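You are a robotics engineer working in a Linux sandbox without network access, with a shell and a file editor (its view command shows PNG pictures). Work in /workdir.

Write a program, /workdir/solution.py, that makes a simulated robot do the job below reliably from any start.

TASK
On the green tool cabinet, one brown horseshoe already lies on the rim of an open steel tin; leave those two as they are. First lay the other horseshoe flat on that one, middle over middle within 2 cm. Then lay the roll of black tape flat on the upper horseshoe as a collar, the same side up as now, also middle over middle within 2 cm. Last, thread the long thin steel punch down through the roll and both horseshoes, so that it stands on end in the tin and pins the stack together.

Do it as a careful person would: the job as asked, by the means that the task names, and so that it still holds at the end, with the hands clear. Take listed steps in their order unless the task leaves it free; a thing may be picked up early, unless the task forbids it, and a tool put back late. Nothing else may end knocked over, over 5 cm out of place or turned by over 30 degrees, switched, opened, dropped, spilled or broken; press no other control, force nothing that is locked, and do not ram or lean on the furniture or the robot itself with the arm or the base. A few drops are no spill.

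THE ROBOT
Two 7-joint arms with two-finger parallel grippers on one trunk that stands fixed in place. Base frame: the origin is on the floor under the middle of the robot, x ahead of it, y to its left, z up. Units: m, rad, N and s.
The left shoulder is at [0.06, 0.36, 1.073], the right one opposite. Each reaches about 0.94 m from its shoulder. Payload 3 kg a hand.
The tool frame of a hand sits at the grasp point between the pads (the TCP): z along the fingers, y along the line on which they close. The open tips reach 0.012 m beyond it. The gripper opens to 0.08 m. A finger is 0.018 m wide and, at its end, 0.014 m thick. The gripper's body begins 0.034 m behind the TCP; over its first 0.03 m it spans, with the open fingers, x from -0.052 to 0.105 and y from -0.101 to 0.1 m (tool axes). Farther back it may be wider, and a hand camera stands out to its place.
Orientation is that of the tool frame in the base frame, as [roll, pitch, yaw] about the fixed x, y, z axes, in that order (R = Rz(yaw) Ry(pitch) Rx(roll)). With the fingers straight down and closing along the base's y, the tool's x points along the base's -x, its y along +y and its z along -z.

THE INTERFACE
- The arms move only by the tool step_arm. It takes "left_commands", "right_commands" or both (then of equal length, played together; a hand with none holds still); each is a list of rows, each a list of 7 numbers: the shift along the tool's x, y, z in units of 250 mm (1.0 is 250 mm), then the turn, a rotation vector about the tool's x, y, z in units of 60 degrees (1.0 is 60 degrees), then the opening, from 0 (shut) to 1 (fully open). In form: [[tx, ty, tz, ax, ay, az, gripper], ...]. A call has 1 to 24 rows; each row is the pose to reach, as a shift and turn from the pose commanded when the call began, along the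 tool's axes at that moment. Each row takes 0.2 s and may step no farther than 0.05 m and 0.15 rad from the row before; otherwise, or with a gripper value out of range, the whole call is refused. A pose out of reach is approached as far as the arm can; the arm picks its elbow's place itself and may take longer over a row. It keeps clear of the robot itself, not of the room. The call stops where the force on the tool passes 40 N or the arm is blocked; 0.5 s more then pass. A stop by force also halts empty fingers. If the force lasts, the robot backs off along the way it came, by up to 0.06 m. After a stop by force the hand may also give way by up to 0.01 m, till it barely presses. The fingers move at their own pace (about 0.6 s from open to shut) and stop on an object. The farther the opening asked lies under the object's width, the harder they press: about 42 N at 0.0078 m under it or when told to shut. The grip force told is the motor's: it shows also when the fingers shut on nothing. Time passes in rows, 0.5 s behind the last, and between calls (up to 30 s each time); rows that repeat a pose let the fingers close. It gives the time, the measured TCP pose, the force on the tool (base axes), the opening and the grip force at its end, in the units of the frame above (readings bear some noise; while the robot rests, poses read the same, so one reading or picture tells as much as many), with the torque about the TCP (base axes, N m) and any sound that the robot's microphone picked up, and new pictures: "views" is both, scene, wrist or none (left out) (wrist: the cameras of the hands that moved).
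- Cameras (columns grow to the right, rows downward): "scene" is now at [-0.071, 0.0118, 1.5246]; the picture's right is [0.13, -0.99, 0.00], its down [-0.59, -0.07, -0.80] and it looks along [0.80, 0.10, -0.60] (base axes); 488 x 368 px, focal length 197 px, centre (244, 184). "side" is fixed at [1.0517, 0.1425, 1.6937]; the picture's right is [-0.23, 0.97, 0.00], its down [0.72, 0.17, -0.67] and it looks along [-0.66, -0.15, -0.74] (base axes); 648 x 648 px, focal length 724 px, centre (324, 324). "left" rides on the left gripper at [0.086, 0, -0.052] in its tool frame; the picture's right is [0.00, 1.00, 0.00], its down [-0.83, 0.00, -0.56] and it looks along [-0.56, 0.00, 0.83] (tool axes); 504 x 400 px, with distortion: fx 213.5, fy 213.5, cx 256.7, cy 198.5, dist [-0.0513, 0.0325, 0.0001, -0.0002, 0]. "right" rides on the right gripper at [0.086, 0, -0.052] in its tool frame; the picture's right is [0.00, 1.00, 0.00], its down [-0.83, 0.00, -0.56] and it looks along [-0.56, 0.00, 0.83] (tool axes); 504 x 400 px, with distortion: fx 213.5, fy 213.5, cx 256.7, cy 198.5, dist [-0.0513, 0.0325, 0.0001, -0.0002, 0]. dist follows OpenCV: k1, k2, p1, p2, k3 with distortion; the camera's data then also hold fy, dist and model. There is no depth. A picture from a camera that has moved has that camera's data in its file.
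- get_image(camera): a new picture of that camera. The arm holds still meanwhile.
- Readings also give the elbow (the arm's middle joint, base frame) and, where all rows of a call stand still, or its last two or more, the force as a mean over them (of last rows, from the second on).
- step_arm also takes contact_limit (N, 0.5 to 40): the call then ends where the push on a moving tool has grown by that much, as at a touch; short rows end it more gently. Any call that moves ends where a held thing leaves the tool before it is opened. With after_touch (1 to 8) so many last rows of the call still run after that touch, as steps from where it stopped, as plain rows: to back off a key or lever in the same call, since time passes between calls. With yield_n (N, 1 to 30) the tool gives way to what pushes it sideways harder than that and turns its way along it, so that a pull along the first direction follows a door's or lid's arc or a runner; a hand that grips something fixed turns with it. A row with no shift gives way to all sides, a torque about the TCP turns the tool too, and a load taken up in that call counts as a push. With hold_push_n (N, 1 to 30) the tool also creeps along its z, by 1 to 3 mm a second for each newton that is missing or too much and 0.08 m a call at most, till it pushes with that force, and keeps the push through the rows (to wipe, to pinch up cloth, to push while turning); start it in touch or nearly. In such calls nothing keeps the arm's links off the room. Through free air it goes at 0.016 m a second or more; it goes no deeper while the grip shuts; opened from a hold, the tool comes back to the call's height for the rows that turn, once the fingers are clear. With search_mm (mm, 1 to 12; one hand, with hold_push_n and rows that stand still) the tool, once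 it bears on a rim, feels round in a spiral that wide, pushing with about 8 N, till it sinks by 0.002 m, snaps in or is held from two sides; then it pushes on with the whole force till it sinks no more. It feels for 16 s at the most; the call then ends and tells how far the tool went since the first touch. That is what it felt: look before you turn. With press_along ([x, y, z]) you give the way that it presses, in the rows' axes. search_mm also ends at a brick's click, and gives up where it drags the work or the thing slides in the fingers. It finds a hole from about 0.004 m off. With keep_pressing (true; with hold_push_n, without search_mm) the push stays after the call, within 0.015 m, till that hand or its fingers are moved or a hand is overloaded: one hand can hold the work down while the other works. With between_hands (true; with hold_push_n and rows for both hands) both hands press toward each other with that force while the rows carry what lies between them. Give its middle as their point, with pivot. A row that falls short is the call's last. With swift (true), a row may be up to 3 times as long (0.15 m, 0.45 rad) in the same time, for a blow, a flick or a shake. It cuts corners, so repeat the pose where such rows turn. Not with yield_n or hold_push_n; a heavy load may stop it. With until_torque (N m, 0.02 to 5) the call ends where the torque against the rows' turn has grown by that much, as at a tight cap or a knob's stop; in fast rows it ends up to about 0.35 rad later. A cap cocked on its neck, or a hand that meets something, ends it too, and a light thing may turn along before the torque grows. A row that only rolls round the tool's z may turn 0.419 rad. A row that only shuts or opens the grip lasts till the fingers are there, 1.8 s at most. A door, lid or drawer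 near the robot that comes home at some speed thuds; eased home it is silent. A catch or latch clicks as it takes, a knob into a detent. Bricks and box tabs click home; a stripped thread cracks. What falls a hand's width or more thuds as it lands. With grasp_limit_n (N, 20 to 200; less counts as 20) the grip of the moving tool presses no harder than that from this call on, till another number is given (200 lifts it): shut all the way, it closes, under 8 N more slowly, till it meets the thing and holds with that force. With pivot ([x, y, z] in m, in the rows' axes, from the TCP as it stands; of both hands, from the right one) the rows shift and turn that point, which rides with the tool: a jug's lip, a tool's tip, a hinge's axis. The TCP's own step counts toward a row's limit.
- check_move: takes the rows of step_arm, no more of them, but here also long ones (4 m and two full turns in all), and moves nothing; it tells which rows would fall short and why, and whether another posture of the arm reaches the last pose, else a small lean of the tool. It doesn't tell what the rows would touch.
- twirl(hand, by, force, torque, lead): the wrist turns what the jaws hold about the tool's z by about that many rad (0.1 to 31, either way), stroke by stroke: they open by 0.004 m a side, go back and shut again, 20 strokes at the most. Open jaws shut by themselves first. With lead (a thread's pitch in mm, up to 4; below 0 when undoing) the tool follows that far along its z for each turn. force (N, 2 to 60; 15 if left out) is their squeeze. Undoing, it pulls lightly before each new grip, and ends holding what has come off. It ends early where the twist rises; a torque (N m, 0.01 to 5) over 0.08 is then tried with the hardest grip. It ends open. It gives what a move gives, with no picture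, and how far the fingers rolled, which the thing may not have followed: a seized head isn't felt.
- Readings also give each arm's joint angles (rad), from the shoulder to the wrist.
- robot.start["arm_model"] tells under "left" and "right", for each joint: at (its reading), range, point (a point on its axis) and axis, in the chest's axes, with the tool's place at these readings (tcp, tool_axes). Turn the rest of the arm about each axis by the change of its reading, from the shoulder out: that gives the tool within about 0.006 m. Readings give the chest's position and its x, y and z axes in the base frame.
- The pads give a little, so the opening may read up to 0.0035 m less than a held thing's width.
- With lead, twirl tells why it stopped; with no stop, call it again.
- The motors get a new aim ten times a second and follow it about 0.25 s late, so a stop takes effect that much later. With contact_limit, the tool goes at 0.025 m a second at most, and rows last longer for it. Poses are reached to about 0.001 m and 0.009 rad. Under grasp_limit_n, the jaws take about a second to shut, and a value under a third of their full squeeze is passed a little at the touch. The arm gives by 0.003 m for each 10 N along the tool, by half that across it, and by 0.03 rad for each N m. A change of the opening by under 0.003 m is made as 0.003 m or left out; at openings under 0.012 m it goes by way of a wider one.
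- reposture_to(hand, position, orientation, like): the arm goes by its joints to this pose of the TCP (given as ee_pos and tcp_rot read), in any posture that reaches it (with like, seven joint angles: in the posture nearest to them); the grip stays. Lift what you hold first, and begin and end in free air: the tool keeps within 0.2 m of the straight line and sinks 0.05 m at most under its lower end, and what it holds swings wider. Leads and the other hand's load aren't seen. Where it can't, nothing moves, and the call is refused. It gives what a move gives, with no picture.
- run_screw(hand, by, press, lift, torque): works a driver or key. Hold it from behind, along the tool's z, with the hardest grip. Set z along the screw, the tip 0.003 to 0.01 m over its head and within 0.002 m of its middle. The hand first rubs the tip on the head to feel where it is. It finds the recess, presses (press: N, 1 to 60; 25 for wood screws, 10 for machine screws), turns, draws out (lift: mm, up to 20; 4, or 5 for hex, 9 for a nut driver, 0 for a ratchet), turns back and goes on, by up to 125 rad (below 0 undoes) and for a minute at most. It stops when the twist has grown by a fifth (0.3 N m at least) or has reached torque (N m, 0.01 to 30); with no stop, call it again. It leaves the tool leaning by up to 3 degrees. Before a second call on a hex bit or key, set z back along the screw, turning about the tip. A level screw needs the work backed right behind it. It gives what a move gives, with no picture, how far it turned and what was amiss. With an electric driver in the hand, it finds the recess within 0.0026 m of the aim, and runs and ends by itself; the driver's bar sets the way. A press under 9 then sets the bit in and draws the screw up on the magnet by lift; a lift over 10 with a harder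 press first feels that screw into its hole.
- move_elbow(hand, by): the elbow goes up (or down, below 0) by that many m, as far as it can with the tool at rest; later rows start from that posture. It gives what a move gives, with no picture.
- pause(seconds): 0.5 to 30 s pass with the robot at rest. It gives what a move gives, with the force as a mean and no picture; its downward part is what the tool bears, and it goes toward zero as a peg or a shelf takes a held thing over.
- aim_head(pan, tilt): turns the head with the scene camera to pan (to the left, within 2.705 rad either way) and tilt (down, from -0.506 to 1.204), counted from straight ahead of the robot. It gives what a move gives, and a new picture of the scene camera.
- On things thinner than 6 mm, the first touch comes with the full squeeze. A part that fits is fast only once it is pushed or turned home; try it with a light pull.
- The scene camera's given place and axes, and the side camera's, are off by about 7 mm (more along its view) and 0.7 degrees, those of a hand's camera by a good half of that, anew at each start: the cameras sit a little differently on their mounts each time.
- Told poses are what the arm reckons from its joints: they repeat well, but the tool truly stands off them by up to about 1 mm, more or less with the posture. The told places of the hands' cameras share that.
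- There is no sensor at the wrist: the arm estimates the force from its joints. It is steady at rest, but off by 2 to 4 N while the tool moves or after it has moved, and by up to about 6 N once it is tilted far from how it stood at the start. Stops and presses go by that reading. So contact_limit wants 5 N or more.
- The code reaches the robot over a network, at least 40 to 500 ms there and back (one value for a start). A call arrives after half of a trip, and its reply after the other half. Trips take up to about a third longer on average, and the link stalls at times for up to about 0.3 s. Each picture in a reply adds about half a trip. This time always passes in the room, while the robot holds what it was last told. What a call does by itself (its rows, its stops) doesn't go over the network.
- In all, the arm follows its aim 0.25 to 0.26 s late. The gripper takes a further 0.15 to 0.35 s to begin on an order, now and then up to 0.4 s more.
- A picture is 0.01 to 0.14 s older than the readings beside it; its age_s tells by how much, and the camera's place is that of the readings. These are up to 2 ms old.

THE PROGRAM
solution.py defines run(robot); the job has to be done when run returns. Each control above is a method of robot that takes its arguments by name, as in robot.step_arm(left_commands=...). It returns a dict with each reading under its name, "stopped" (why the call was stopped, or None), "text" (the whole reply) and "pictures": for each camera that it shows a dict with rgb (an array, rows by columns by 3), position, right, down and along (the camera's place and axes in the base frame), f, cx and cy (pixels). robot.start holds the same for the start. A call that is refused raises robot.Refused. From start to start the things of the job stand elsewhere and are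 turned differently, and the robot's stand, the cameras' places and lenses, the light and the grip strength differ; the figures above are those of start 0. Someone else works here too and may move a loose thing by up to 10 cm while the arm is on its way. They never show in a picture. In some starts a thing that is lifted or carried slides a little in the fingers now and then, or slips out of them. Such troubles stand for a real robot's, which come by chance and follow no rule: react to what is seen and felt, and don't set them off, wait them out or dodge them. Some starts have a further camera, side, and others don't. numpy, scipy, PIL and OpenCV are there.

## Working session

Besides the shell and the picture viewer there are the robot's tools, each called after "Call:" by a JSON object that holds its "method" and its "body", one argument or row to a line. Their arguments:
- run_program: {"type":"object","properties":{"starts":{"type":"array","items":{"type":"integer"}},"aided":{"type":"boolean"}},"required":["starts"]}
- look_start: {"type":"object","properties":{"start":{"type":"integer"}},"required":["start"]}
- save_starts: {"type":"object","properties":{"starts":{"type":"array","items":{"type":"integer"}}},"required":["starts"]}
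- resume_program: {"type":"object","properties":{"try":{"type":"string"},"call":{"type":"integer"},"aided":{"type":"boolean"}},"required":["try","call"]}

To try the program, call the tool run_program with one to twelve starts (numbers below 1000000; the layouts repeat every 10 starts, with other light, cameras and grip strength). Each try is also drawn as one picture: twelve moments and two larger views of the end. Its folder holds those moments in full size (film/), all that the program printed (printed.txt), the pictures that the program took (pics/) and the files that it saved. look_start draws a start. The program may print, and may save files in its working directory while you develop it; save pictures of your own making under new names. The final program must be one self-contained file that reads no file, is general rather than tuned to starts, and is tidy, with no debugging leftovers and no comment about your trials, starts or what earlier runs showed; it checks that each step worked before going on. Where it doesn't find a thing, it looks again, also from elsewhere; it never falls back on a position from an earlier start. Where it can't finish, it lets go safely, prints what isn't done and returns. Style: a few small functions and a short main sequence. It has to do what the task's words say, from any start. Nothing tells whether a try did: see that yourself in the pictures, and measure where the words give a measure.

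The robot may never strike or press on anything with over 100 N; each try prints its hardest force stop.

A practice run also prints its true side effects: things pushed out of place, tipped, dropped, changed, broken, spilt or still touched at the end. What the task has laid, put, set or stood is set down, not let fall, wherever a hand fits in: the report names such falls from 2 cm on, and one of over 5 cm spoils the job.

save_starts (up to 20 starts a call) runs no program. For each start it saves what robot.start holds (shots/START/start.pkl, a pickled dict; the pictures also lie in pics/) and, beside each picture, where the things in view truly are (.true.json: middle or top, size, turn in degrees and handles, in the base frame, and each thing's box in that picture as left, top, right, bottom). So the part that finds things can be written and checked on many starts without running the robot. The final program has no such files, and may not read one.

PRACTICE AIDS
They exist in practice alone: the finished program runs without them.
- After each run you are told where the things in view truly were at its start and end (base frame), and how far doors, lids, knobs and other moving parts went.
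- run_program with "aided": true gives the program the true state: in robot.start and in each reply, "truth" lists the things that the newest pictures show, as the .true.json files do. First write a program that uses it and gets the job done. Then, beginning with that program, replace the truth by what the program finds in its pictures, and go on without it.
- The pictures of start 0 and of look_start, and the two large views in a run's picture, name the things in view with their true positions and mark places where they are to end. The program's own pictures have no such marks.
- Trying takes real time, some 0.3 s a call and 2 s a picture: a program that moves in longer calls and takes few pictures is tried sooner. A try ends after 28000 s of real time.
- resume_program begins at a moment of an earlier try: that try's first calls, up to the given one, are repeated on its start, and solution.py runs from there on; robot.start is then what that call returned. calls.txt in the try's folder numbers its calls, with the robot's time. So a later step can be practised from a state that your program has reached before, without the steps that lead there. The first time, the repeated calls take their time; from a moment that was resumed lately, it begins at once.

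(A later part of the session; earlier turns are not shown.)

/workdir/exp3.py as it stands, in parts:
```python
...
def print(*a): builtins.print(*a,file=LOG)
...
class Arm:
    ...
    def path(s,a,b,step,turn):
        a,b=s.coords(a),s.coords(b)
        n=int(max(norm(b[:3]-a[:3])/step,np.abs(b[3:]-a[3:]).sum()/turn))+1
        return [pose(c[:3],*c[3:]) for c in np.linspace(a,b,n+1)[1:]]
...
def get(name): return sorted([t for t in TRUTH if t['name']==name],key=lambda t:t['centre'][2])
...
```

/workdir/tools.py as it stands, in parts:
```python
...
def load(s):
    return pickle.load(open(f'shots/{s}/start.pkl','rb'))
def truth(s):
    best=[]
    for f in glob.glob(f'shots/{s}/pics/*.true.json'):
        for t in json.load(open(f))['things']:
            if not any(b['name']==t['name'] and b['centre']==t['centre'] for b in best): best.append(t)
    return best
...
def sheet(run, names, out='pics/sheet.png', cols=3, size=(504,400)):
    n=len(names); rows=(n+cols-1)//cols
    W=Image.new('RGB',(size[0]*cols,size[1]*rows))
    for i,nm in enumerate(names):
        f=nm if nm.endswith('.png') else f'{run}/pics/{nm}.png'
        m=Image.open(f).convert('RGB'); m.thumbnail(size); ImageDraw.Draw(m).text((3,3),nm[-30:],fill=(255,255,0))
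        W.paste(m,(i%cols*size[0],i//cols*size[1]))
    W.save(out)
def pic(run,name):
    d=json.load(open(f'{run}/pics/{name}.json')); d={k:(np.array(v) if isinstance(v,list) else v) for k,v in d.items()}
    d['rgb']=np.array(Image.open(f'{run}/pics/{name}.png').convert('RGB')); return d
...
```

```bash
cd /workdir && grep -A3 " turn " runs/005_start1/log.txt | cut -c1-700 | head -20; grep -B2 " turn " runs/005_start1/log.txt | cut -c1-400 | head; tail -20 runs/005_start1/calls.txt | cut -c1-300
```

```text
l turn 138.7 [0.489, 0.0406, 1.1855] [-3.126, -0.377, 0.328] F [-0.6, 0.5, -3.3] w 0.0155 q [0.796, -0.194, -0.049, 2.054, -0.384, 1.138, -1.925] 
        T hot punch [0.547, 0.061, 1.162] -96.0 77 inhand [0.0485 0.0001 0.0445]
r LOOK stage punch 135.1 [0.5913, -0.0618, 1.3147] [3.138, 0.359, -2.637] F [-0.2, 0.3, -0.8] w 0.08 q [-0.349, -0.056, 0.831, 1.599, 0.054, 1.222, -0.026] 
l LOOK stage punch 138.7 [0.489, 0.0406, 1.1855] [-3.126, -0.377, 0.328] F [-0.6, 0.5, -3.3] w 0.0155 q [0.796, -0.194, -0.049, 2.054, -0.384, 1.138, -1.925] 
r observer 135.1 [0.5913, -0.0618, 1.3147] [3.138, 0.359, -2.637] F [-0.2, 0.3, -0.8] w 0.08 q [-0.349, -0.056, 0.831, 1.599, 0.054, 1.222, -0.026] 
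r LOOK bg punch 135.1 [0.5913, -0.0618, 1.3147] [3.138, 0.359, -2.637] F [-0.2, 0.3, -0.8] w 0.08 q [-0.349, -0.056, 0.831, 1.599, 0.054, 1.222, -0.026] 
l turn 138.7 [0.489, 0.0406, 1.1855] [-3.126, -0.377, 0.328] F [-0.6, 0.5, -3.3] w 0.0155 q [0.796, -0.194, -0.049, 2.054, -0.384, 1.138, -1.925] 
114 157.5 s step_arm
115 159.1 s step_arm
116 160.7 s step_arm
117 162.0 s step_arm
118 163.4 s step_arm
119 165.0 s step_arm
120 168.5 s step_arm
121 173.3 s step_arm
122 178.1 s step_arm
123 179.8 s step_arm
124 180.8 s step_arm
125 184.9 s step_arm
126 185.9 s step_arm
127 186.1 s get_image
128 186.6 s get_image
129 191.5 s step_arm
130 193.3 s step_arm
131 195.9 s step_arm
132 196.2 s get_image
133 196.6 s get_image
```

View /workdir/runs/005_start10/film.png

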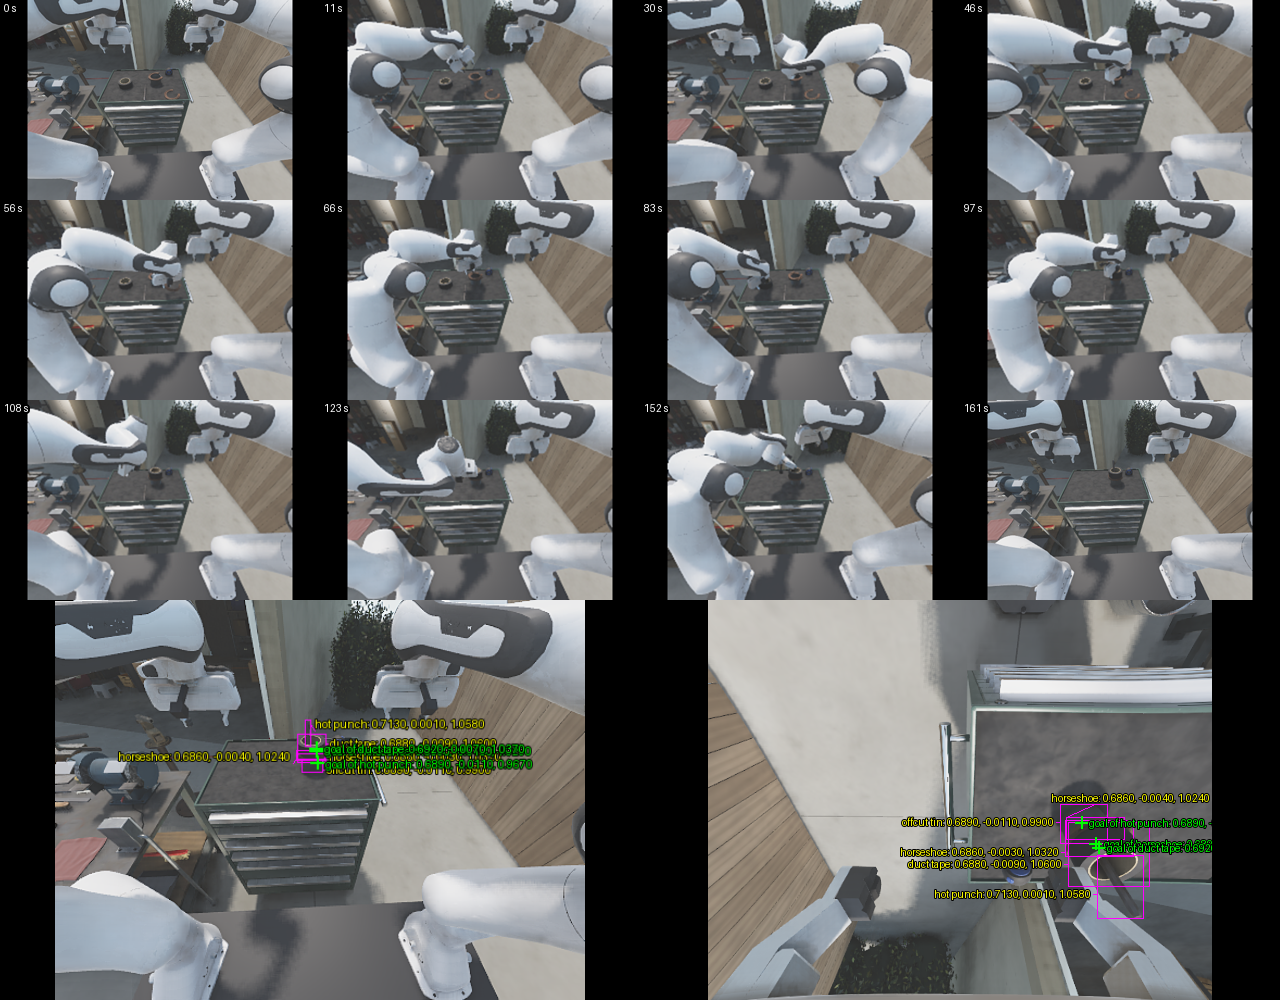

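```bash
cd /workdir && cat >> tools.py <<'EOF'
def meta(run):
    M=[json.loads(l) for l in open(run+'/meta.jsonl')]
    F=sorted(os.path.basename(f)[:-4] for f in glob.glob(run+'/pics/*.png') if not os.path.basename(f).startswith('000'))
    for m,f in zip(M,F): m['name']=f
    return M[:len(F)]
EOF
python -c "
from tools import *
r='runs/005_start10'
M=meta(r)
print([(m['name'],m['tag']) for m in M])
sheet(r,[m['name'] for m in M[:12]],'pics/sheet.png',cols=4)
sheet(r,[m['name'] for m in M[12:28]],'pics/sheet2.png',cols=4)
sheet(r,[m['name'] for m in M[28:]],'pics/sheet3.png',cols=4)
"; cat runs/005_start10/pics/002_left.json
```

```text
[('002_left', 'calib'), ('005_left', 'calib'), ('009_left', 'calib'), ('011_left', 'calib'), ('015_right', 'calib'), ('018_right', 'calib'), ('022_right', 'calib'), ('024_right', 'calib'), ('029_left', 'survey'), ('030_right', 'survey'), ('035_left', 'hover shoe'), ('037_left', 'low shoe'), ('042_left', 'gripped shoe'), ('045_left', 'lifted shoe'), ('046_right', 'base'), ('048_left', 'over shoe'), ('049_right', 'over'), ('052_left', 'near shoe'), ('057_left', 'after shoe'), ('062_left', 'survey'), ('063_right', 'survey'), ('067_left', 'hover roll'), ('069_left', 'low roll'), ('074_left', 'gripped roll'), ('076_left', 'lifted roll'), ('077_right', 'base'), ('080_left', 'over roll'), ('081_right', 'over'), ('083_left', 'near roll'), ('088_left', 'after roll'), ('092_left', 'survey'), ('093_right', 'survey'), ('097_left', 'hover punch'), ('099_left', 'low punch'), ('104_left', 'gripped punch'), ('109_left', 'lifted punch'), ('110_right', 'base'), ('112_right', 'bg punch'), ('116_right', 'stage punch'), ('117_left', 'stage punch'), ('119_right', 'over punch'), ('120_left', 'over punch'), ('123_right', 'in punch'), ('124_left', 'in punch'),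 ('126_right', 'deep punch'), ('127_left', 'deep punch'), ('132_right', 'after punch'), ('133_left', 'after punch'), ('137_left', 'survey'), ('138_right', 'survey')]
{"position": [0.5044, 0.0975, 1.2409], "right": [0.5068, 0.862, 0.0015], "down": [0.6101, -0.36, 0.7057], "along": [0.6089, -0.3567, -0.7085], "f": 213.5, "cx": 256.7, "cy": 198.5, "fy": 213.5, "dist": [-0.0513, 0.0325, 0.0001, -0.0002, 0], "model": "radial", "age_s": 0.023}
```

View /workdir/pics/sheet.png

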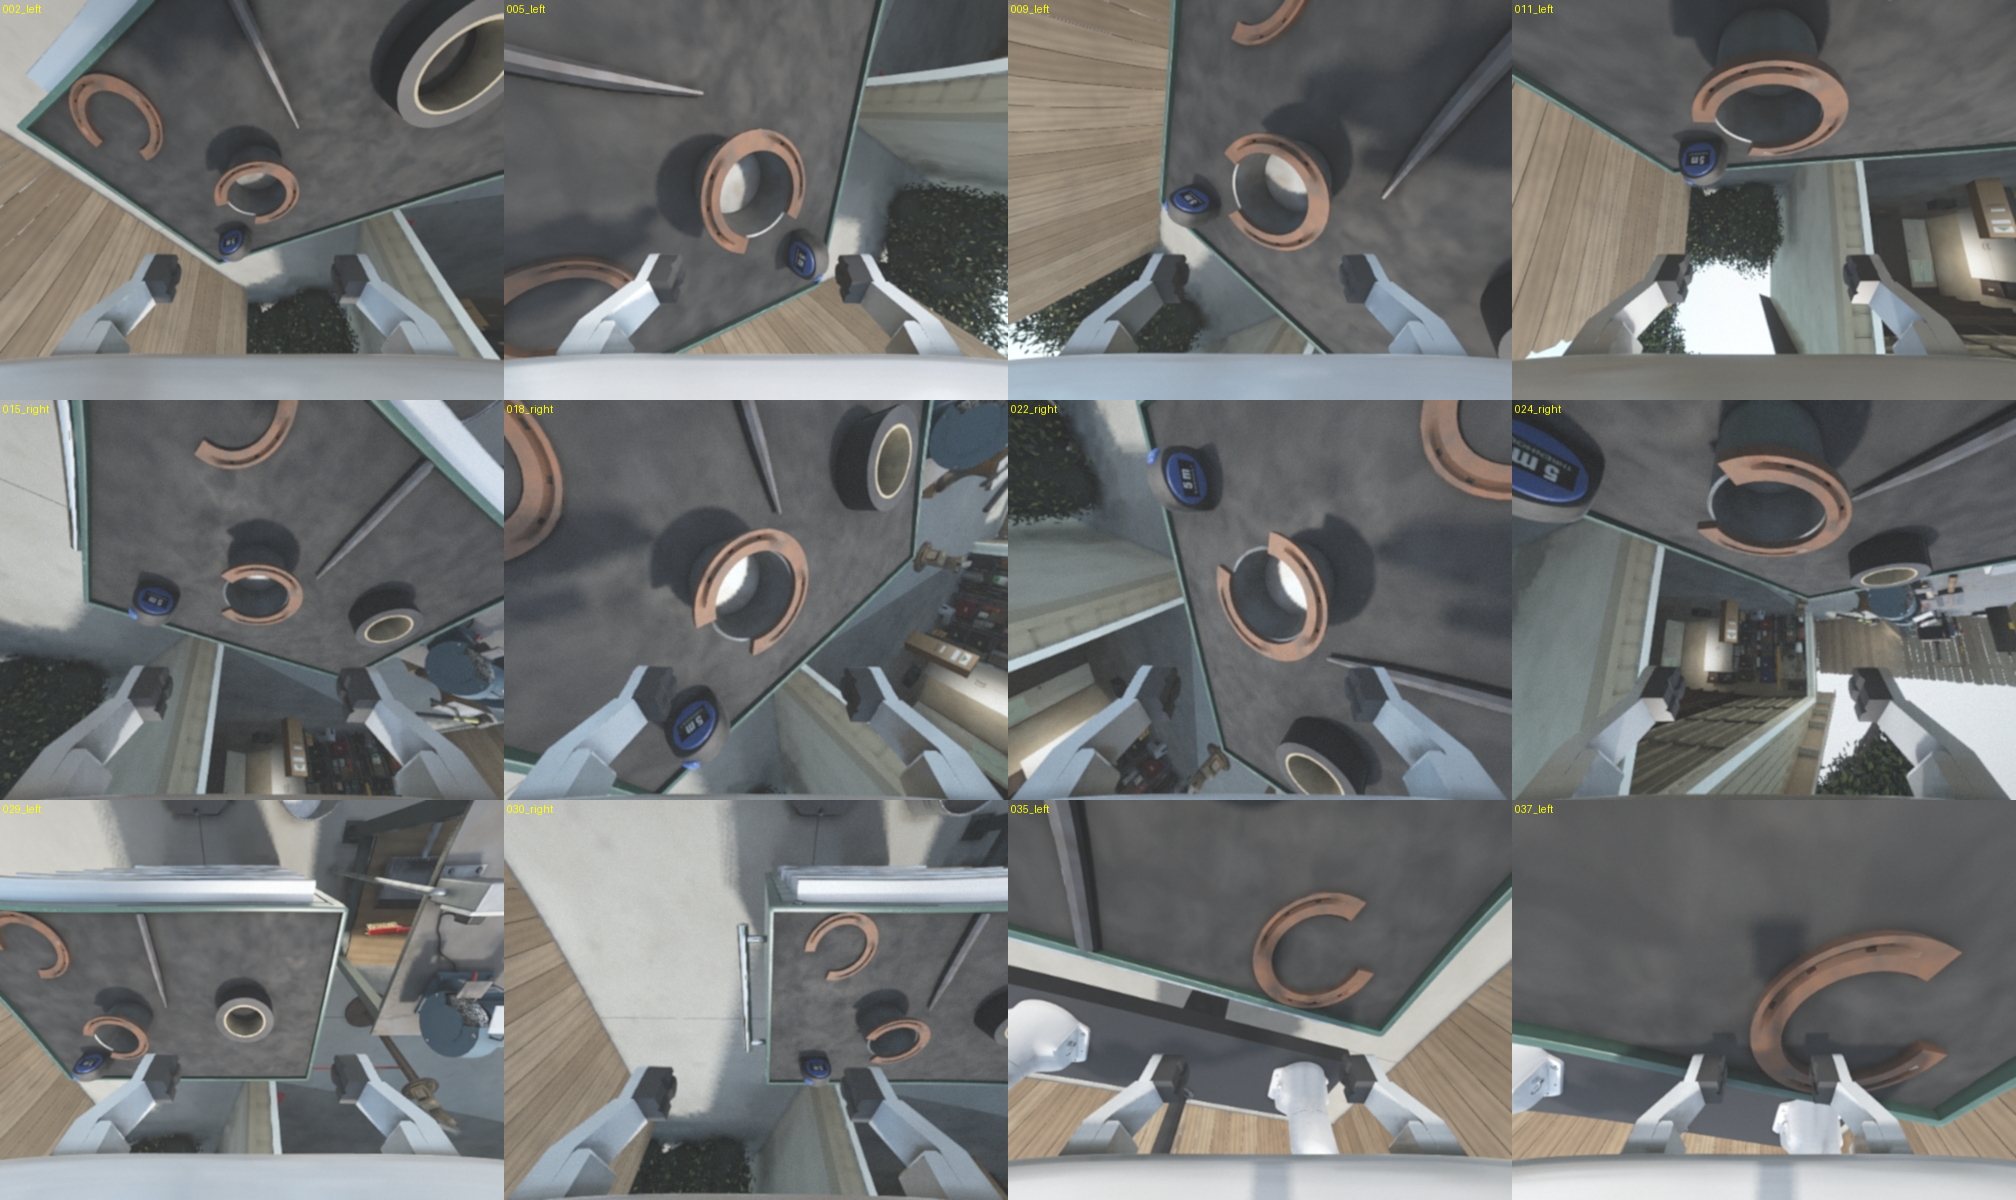

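View /workdir/pics/sheet2.png

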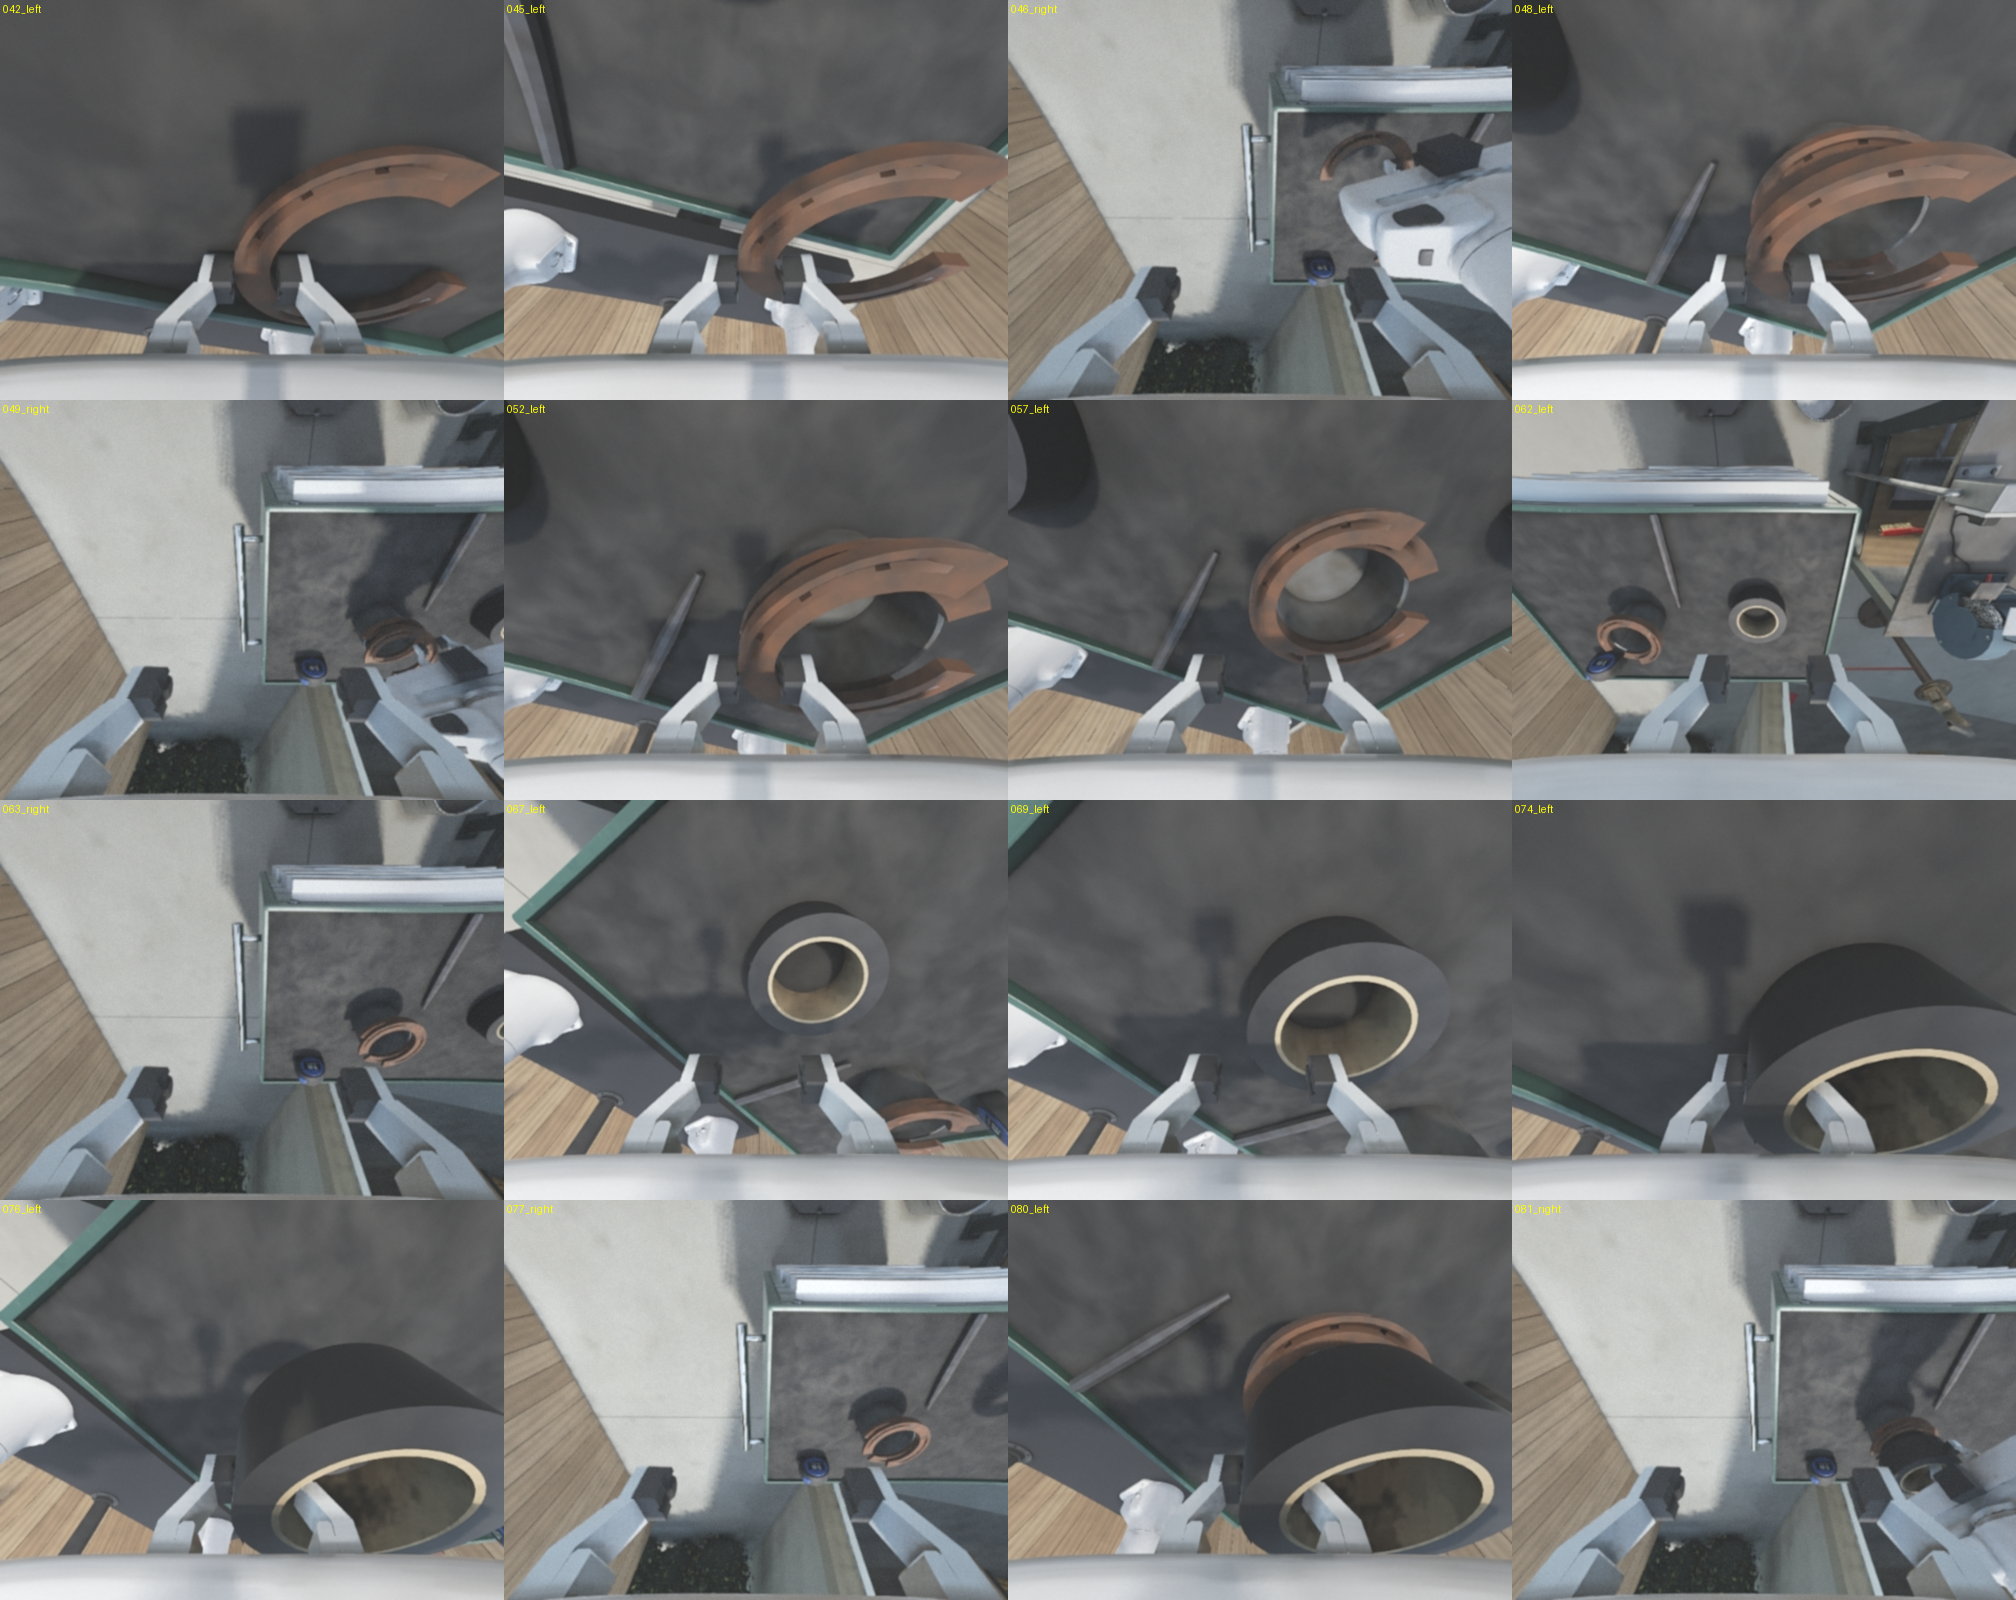

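View /workdir/pics/sheet3.png

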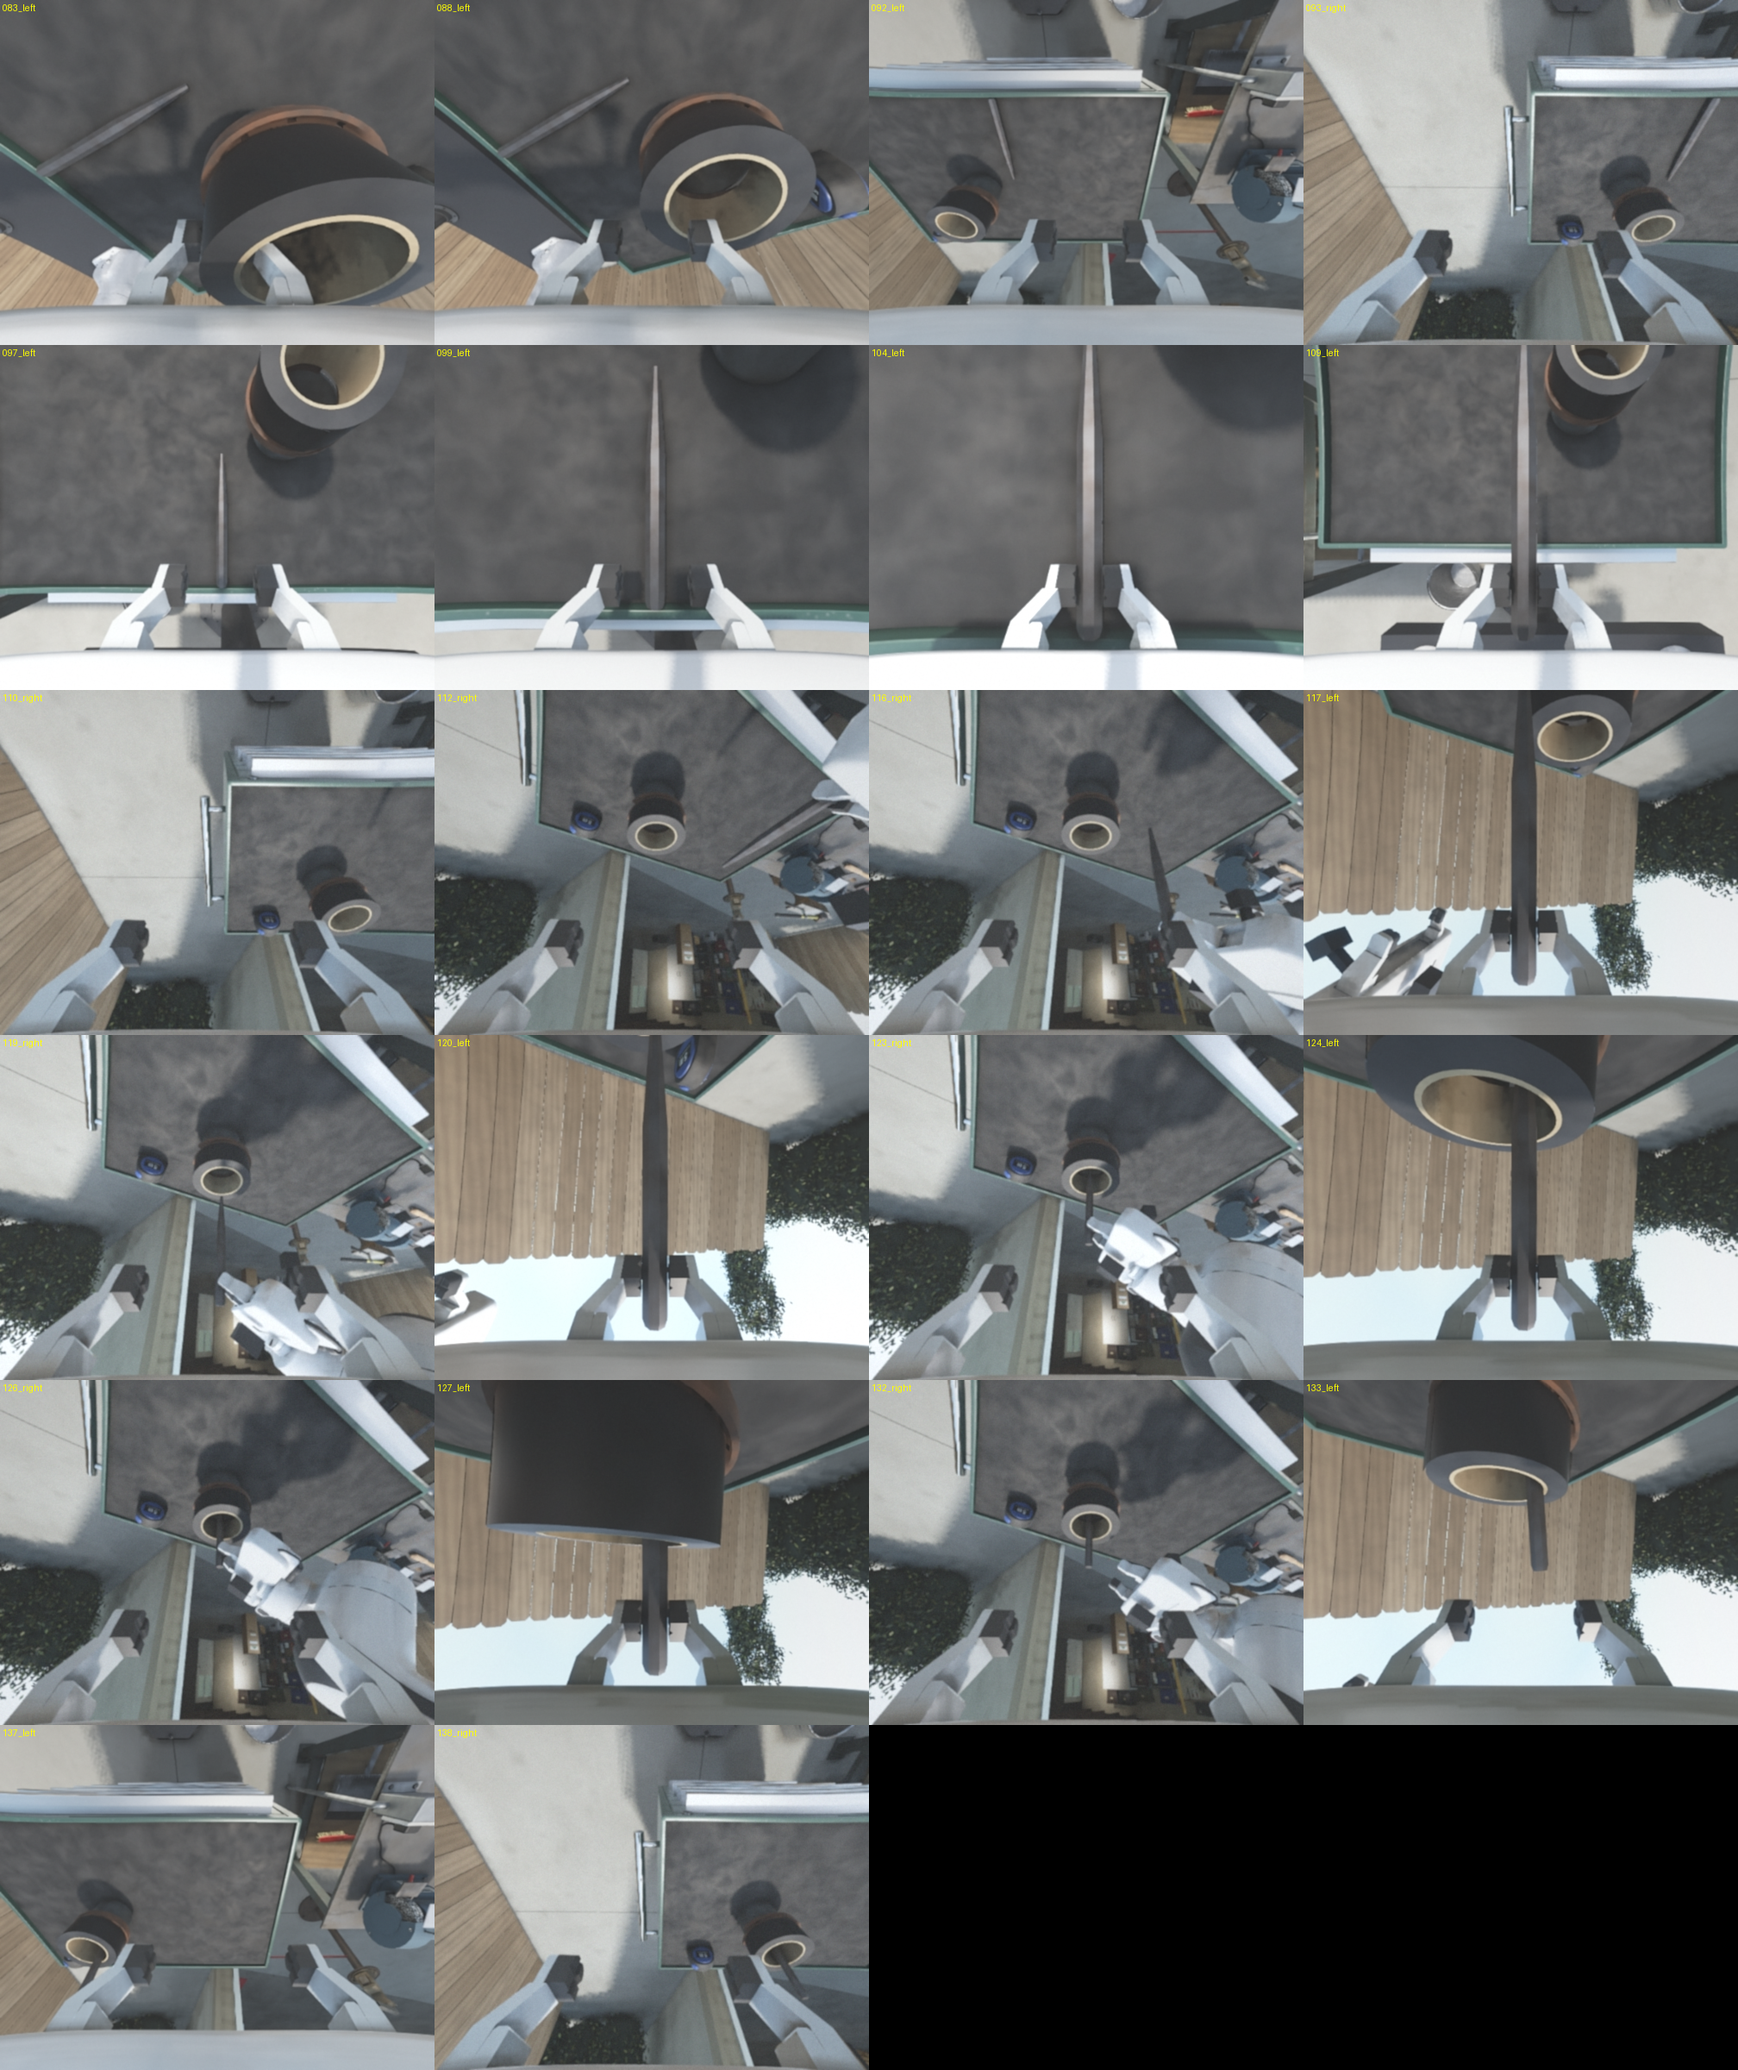

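```bash
cd /workdir && python -c "
from tools import *
from scipy.spatial.transform import Rotation as Ro
for s in range(20):
    S=load(s); out=[]
    for h in ('left','right'):
        p=S['pictures'][h]; R=Ro.from_euler('xyz',S[h+'_tcp_rot']).as_matrix()
        out.append((p['rgb'].shape[:2],p['f'],p.get('fy'),p['cx'],p['cy'],p.get('model'),np.round(p.get('dist',0),3).tolist(),(R.T@(np.array(p['position'])-S[h+'_ee_pos'])).round(4).tolist(),(R.T@p['along']).round(3).tolist()))
    print(s,out[0],out[0][:7]==out[1][:7], np.round(S['left_ee_pos'],2),np.round(S['right_ee_pos'],2))
print(list(S.keys())); print(S['arm_model']['left'].keys() if isinstance(S['arm_model']['left'],dict) else S['arm_model']['left'])
print([t for t in truth(0)])
" | cut -c1-1500
```

```text
0 ((400, 504), 213.5, 213.5, 256.7, 198.5, 'radial', [-0.051, 0.032, 0.0, -0.0, 0.0], [0.0861, -0.0004, -0.0524], [-0.563, -0.001, 0.826]) True [0.46 0.25 1.28] [ 0.53 -0.25  1.27]
1 ((400, 504), 213.5, 213.5, 256.7, 198.5, 'radial', [-0.051, 0.032, 0.0, -0.0, 0.0], [0.0862, -0.0005, -0.0526], [-0.563, 0.001, 0.826]) True [0.46 0.14 1.29] [ 0.5  -0.22  1.33]
2 ((400, 504), 213.5, 213.5, 256.7, 198.5, 'radial', [-0.051, 0.032, 0.0, -0.0, 0.0], [0.0862, -0.0005, -0.0521], [-0.562, -0.001, 0.827]) True [0.49 0.22 1.33] [ 0.47 -0.27  1.25]
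3 ((400, 504), 213.5, 213.5, 256.7, 198.5, 'radial', [-0.051, 0.032, 0.0, -0.0, 0.0], [0.087, -0.0003, -0.0526], [-0.562, 0.001, 0.827]) True [0.52 0.24 1.29] [ 0.55 -0.26  1.32]
4 ((400, 504), 213.5, 213.5, 256.7, 198.5, 'radial', [-0.051, 0.032, 0.0, -0.0, 0.0], [0.0862, 0.0005, -0.0521], [-0.564, -0.002, 0.825]) True [0.49 0.2  1.32] [ 0.51 -0.2   1.29]
5 ((400, 504), 213.5, 213.5, 256.7, 198.5, 'radial', [-0.051, 0.032, 0.0, -0.0, 0.0], [0.0865, 0.0007, -0.0523], [-0.562, 0.0, 0.827]) True [0.53 0.23 1.33] [ 0.48 -0.28  1.32]
6 ((400, 504), 213.5, 213.5, 256.7, 198.5, 'radial', [-0.051, 0.032, 0.0, -0.0, 0.0], [0.087, -0.0007, -0.0526], [-0.561, 0.001, 0.828]) True [0.53 0.36 1.27] [ 0.47 -0.13  1.3 ]
7 ((400, 504), 213.5, 213.5, 256.7, 198.5, 'radial', [-0.051, 0.032, 0.0, -0.0, 0.0], [0.0859, 0.0004, -0.0525], [-0.563, -0.0, 0.827]) True [0.55 0.34 1.32] [ 0.59 -0.27  1.26]
8 ((400, 504), 213.5, 213.5, 256.7, 198.5, 'radial', [-0.051, 0.032, 0.0, -0.0, 0.0], [0.0856, 0.0, -0.0525], [-0.563, -0.001, 0.827]) True [0.54 0.27 1.26] [ 0.62 -0.28  1.29]
9 ((400, 504), 213.5, 213.5, 256.7, 198.5, 'radial', [-0.051, 0.032, 0.0, -0.0, 0.0], [0.0866, 0.0008, -0.0523], [-0.562, 0.0, 0.827]) True [0.52 0.26 1.33] [ 0.46 -0.15  1.32]
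10 ((400, 504), 213.5, 213.5, 256.7, 198.5, 'radial', [-0.051, 0.032, 0.0, -0.0, 0.0], [0.0867, -0.0003, -0.0522], [-0.562, 0.001, 0.827]) True [0.52 0.21 1.3 ] [ 0.55 -0.27  1.3 ]
11 ((400, 504), 213.5, 213.5, 256.7, 198.5, 'radial', [-0.051, 0.032, 0.0, -0.0, 0.0], [0.0864, 0.0005, -0.0521], [-0.564, -0.001, 0.826]) True [0.61 0.25 1.25] [ 0.52 -0.25  1.28]
12 ((400, 504), 213.5, 213.5, 256.7, 198.5, 'radial', [-0.051, 0.032, 0.0, -0.0, 0.0], [0.0872, 0.0001, -0.0522], [-0.563, -0.001, 0.827]) True [0.55 0.25 1.25] [ 0.48 -0.2   1.31]
13 ((400, 504), 213.5, 213.5, 256.7, 198.5, 'radial', [-0.051, 0.032, 0.0, -0.0, 0.0], [0.0857, 0.0002, -0.0522], [-0.563, -0.0, 0.827]) True [0.47 0.23 1.3 ] [ 0.53 -0.25  1.28]
14 ((400, 504), 213.5, 213.5, 256.7, 198.5, 'radial', [-0.051, 0.032, 0.0, -0.0, 0.0], [0.0862, 0.0003, -0.0523], [-0.563, 0.002, 0.826]) True [0.61 0.3  1.31] [ 0.53 -0.15  1.3 ]
15 ((400, 504), 213.5, 213.5, 256.7, 198.5, 'radial', [-0.051, 0.032, 0.0, -0.0, 0.0], [0.0868, 0.0008, -0.0524], [-0.563, -0.0, 0.827]) True [0.5  0.16 1.26] [ 0.6  -0.35  1.29]
16 ((400, 504), 213.5, 213.5, 256.7, 198.5, 'radial', [-0.051, 0.032, 0.0, -0.0, 0.0], [0.0869, 0.0004, -0.0521], [-0.564, -0.0, 0.826]) True [0.51 0.31 1.34] [ 0.57 -0.11  1.3 ]
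17 ((400, 504), 213.5, 213.5, 256.7, 198.5, 'radial', [-0.051, 0.032, 0.0, -0.0, 0.0], [0.0859, -0.0003, -0.0526], [-0.562, -0.0, 0.827]) True [0.62 0.26 1.26] [ 0.49 -0.2   1.26]
18 ((400, 504), 213.5, 213.5, 256.7, 198.5, 'radial', [-0.051, 0.032, 0.0, -0.0, 0.0], [0.086, -0.0002, -0.0524], [-0.563, 0.001, 0.827]) True [0.59 0.25 1.32] [ 0.46 -0.16  1.3 ]
19 ((400, 504), 213.5, 213.5, 256.7, 198.5, 'radial', [-0.051, 0.032, 0.0, -0.0, 0.0], [0.0857, -0.0003, -0.0527], [-0.561, 0.001, 0.828]) True [0.59 0.38 1.26] [ 0.51 -0.15  1.25]
['stopped', 'text', 'clock', 'left_ee_pos', 'left_tcp_rot', 'left_wrist_force', 'left_torque', 'left_width', 'left_grasp_force', 'left_joint angles', 'left_elbow', 'right_ee_pos', 'right_tcp_rot', 'right_wrist_force', 'right_torque', 'right_width', 'right_grasp_force', 'right_joint angles', 'right_elbow', 'chest position', 'chest axes', 'head pan, tilt', 'pictures', 'arm_model']
dict_keys(['at', 'range', 'point', 'axis', 'slides', 'tcp', 'tool_axes'])
[{'name': 'horseshoe', 'centre': [0.516, -0.129, 0.964], 'size': [0.118, 0.114, 0.008], 'yaw': 40.0, 'tilt': 0, 'foot_top_z': [0.96, 0.968], 'box': [163, 337, 260, 414]}, {'name': 'horseshoe', 'centre': [0.686, -0.004, 1.024], 'size': [0.118, 0.114, 0.008], 'yaw': 22.0, 'tilt': 0, 'foot_top_z': [1.02, 1.028], 'box': [212, 433, 324, 537]}, {'name': 'duct tape', 'centre': [0.658, 0.248, 0.984], 'size': [0.115, 0.115, 0.048], 'yaw': -96.0, 'tilt': 0, 'foot_top_z': [0.96, 1.008], 'box': [451, 466, 570, 588]}, {'name': 'hot punch', 'centre': [0.555, 0.08, 0.968], 'size': [0.016, 0.016, 0.19], 'yaw': -90.0, 'tilt': 90, 'foot_top_z': [0.957, 0.979], 'box': [351, 362, 388, 496]}, {'name': 'offcut tin', 'centre': [0.689, -0.011, 0.99], 'size': [0.096, 0.094, 0.06], 'yaw': 22.0, 'tilt': 0, 'foot_top_z':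 [0.96, 1.02], 'box': [217, 450, 307, 550]}, {'name': 'tape measure', 'centre': [0.819, -0.14, 0.993], 'size': [0.072, 0.032, 0.067], 'yaw': -90.0, 'tilt': 1, 'foot_top_z': [0.96, 1.027], 'box': [62, 555, 145, 621]}]
```

```bash
cd /workdir && python -c "
from tools import *
np.set_printoptions(precision=4,suppress=True,linewidth=150)
for r in ['runs/005_start10','runs/005_start12']:
  for h in ('left','right'):
    X=[]
    for m in meta(r):
        if m['side']!=h: continue
        p=pic(r,m['name']); T=np.array(m['tools'][h]); R=T[:3,:3]
        X.append(np.r_[R.T@(p['position']-T[:3,3]),R.T@p['along'],R.T@p['right']])
    X=np.array(X); print(r,h,len(X)); print(X.mean(0)); print(X.std(0))
r='runs/005_start10'
for m in meta(r)[:3]: print([(t['name'],t['centre']) for t in m['truth']])
for m in meta(r):
    if m['tag'] in ('survey',): print(m['name'],np.array(m['tools'][m['side']])[:3,3])
"
```

```text
runs/005_start10 left 31
[ 0.0861 -0.0001 -0.0522 -0.5621 -0.0006  0.8271 -0.0004  1.      0.0004]
[0.0003 0.0004 0.0004 0.0011 0.0007 0.0007 0.0011 0.     0.0009]
runs/005_start10 right 19
[ 0.0864 -0.0001 -0.0522 -0.562  -0.0003  0.8271 -0.001   1.     -0.0003]
[0.0001 0.0003 0.0001 0.001  0.0011 0.0007 0.0013 0.     0.001 ]
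runs/005_start12 left 26
[ 0.0866 -0.0002 -0.0524 -0.5622 -0.0001  0.827   0.0002  1.      0.0003]
[0.0004 0.0004 0.0003 0.0008 0.001  0.0005 0.0011 0.     0.0011]
runs/005_start12 right 24
[ 0.0865  0.0001 -0.0521 -0.562  -0.0006  0.8272 -0.0001  1.      0.0007]
[0.0003 0.0002 0.0003 0.0008 0.0007 0.0006 0.0009 0.     0.0011]
[('horseshoe', [0.516, -0.129, 0.964]), ('horseshoe', [0.686, -0.004, 1.024]), ('duct tape', [0.658, 0.248, 0.984]), ('hot punch', [0.555, 0.08, 0.968]), ('offcut tin', [0.689, -0.011, 0.99]), ('top tool cabinet drawer', [0.581, 0.08, 0.872]), ('tape measure', [0.819, -0.14, 0.993]), ('second tool cabinet drawer', [0.581, 0.08, 0.779])]
[('horseshoe', [0.516, -0.129, 0.964]), ('horseshoe', [0.686, -0.004, 1.024]), ('duct tape', [0.658, 0.248, 0.984]), ('hot punch', [0.555, 0.08, 0.968]), ('offcut tin', [0.689, -0.011, 0.99]), ('tape measure', [0.819, -0.14, 0.993]), ('top tool cabinet drawer', [0.581, 0.08, 0.872]), ('second tool cabinet drawer', [0.581, 0.08, 0.779])]
[('horseshoe', [0.516, -0.129, 0.964]), ('horseshoe', [0.686, -0.004, 1.024]), ('duct tape', [0.658, 0.248, 0.984]), ('hot punch', [0.555, 0.08, 0.968]), ('offcut tin', [0.689, -0.011, 0.99]), ('top tool cabinet drawer', [0.581, 0.08, 0.872]), ('tape measure', [0.819, -0.14, 0.993]), ('second tool cabinet drawer', [0.581, 0.08, 0.779]), ('third tool cabinet drawer', [0.581, 0.08, 0.685])]
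029_left [0.4702 0.27   1.2702]
030_right [ 0.4704 -0.2702  1.2701]
062_left [0.4696 0.2698 1.27  ]
063_right [ 0.47   -0.2701  1.2699]
092_left [0.4707 0.2686 1.2712]
093_right [ 0.47   -0.2701  1.2699]
137_left [0.4703 0.2699 1.2707]
138_right [ 0.4692 -0.2694  1.27  ]
```

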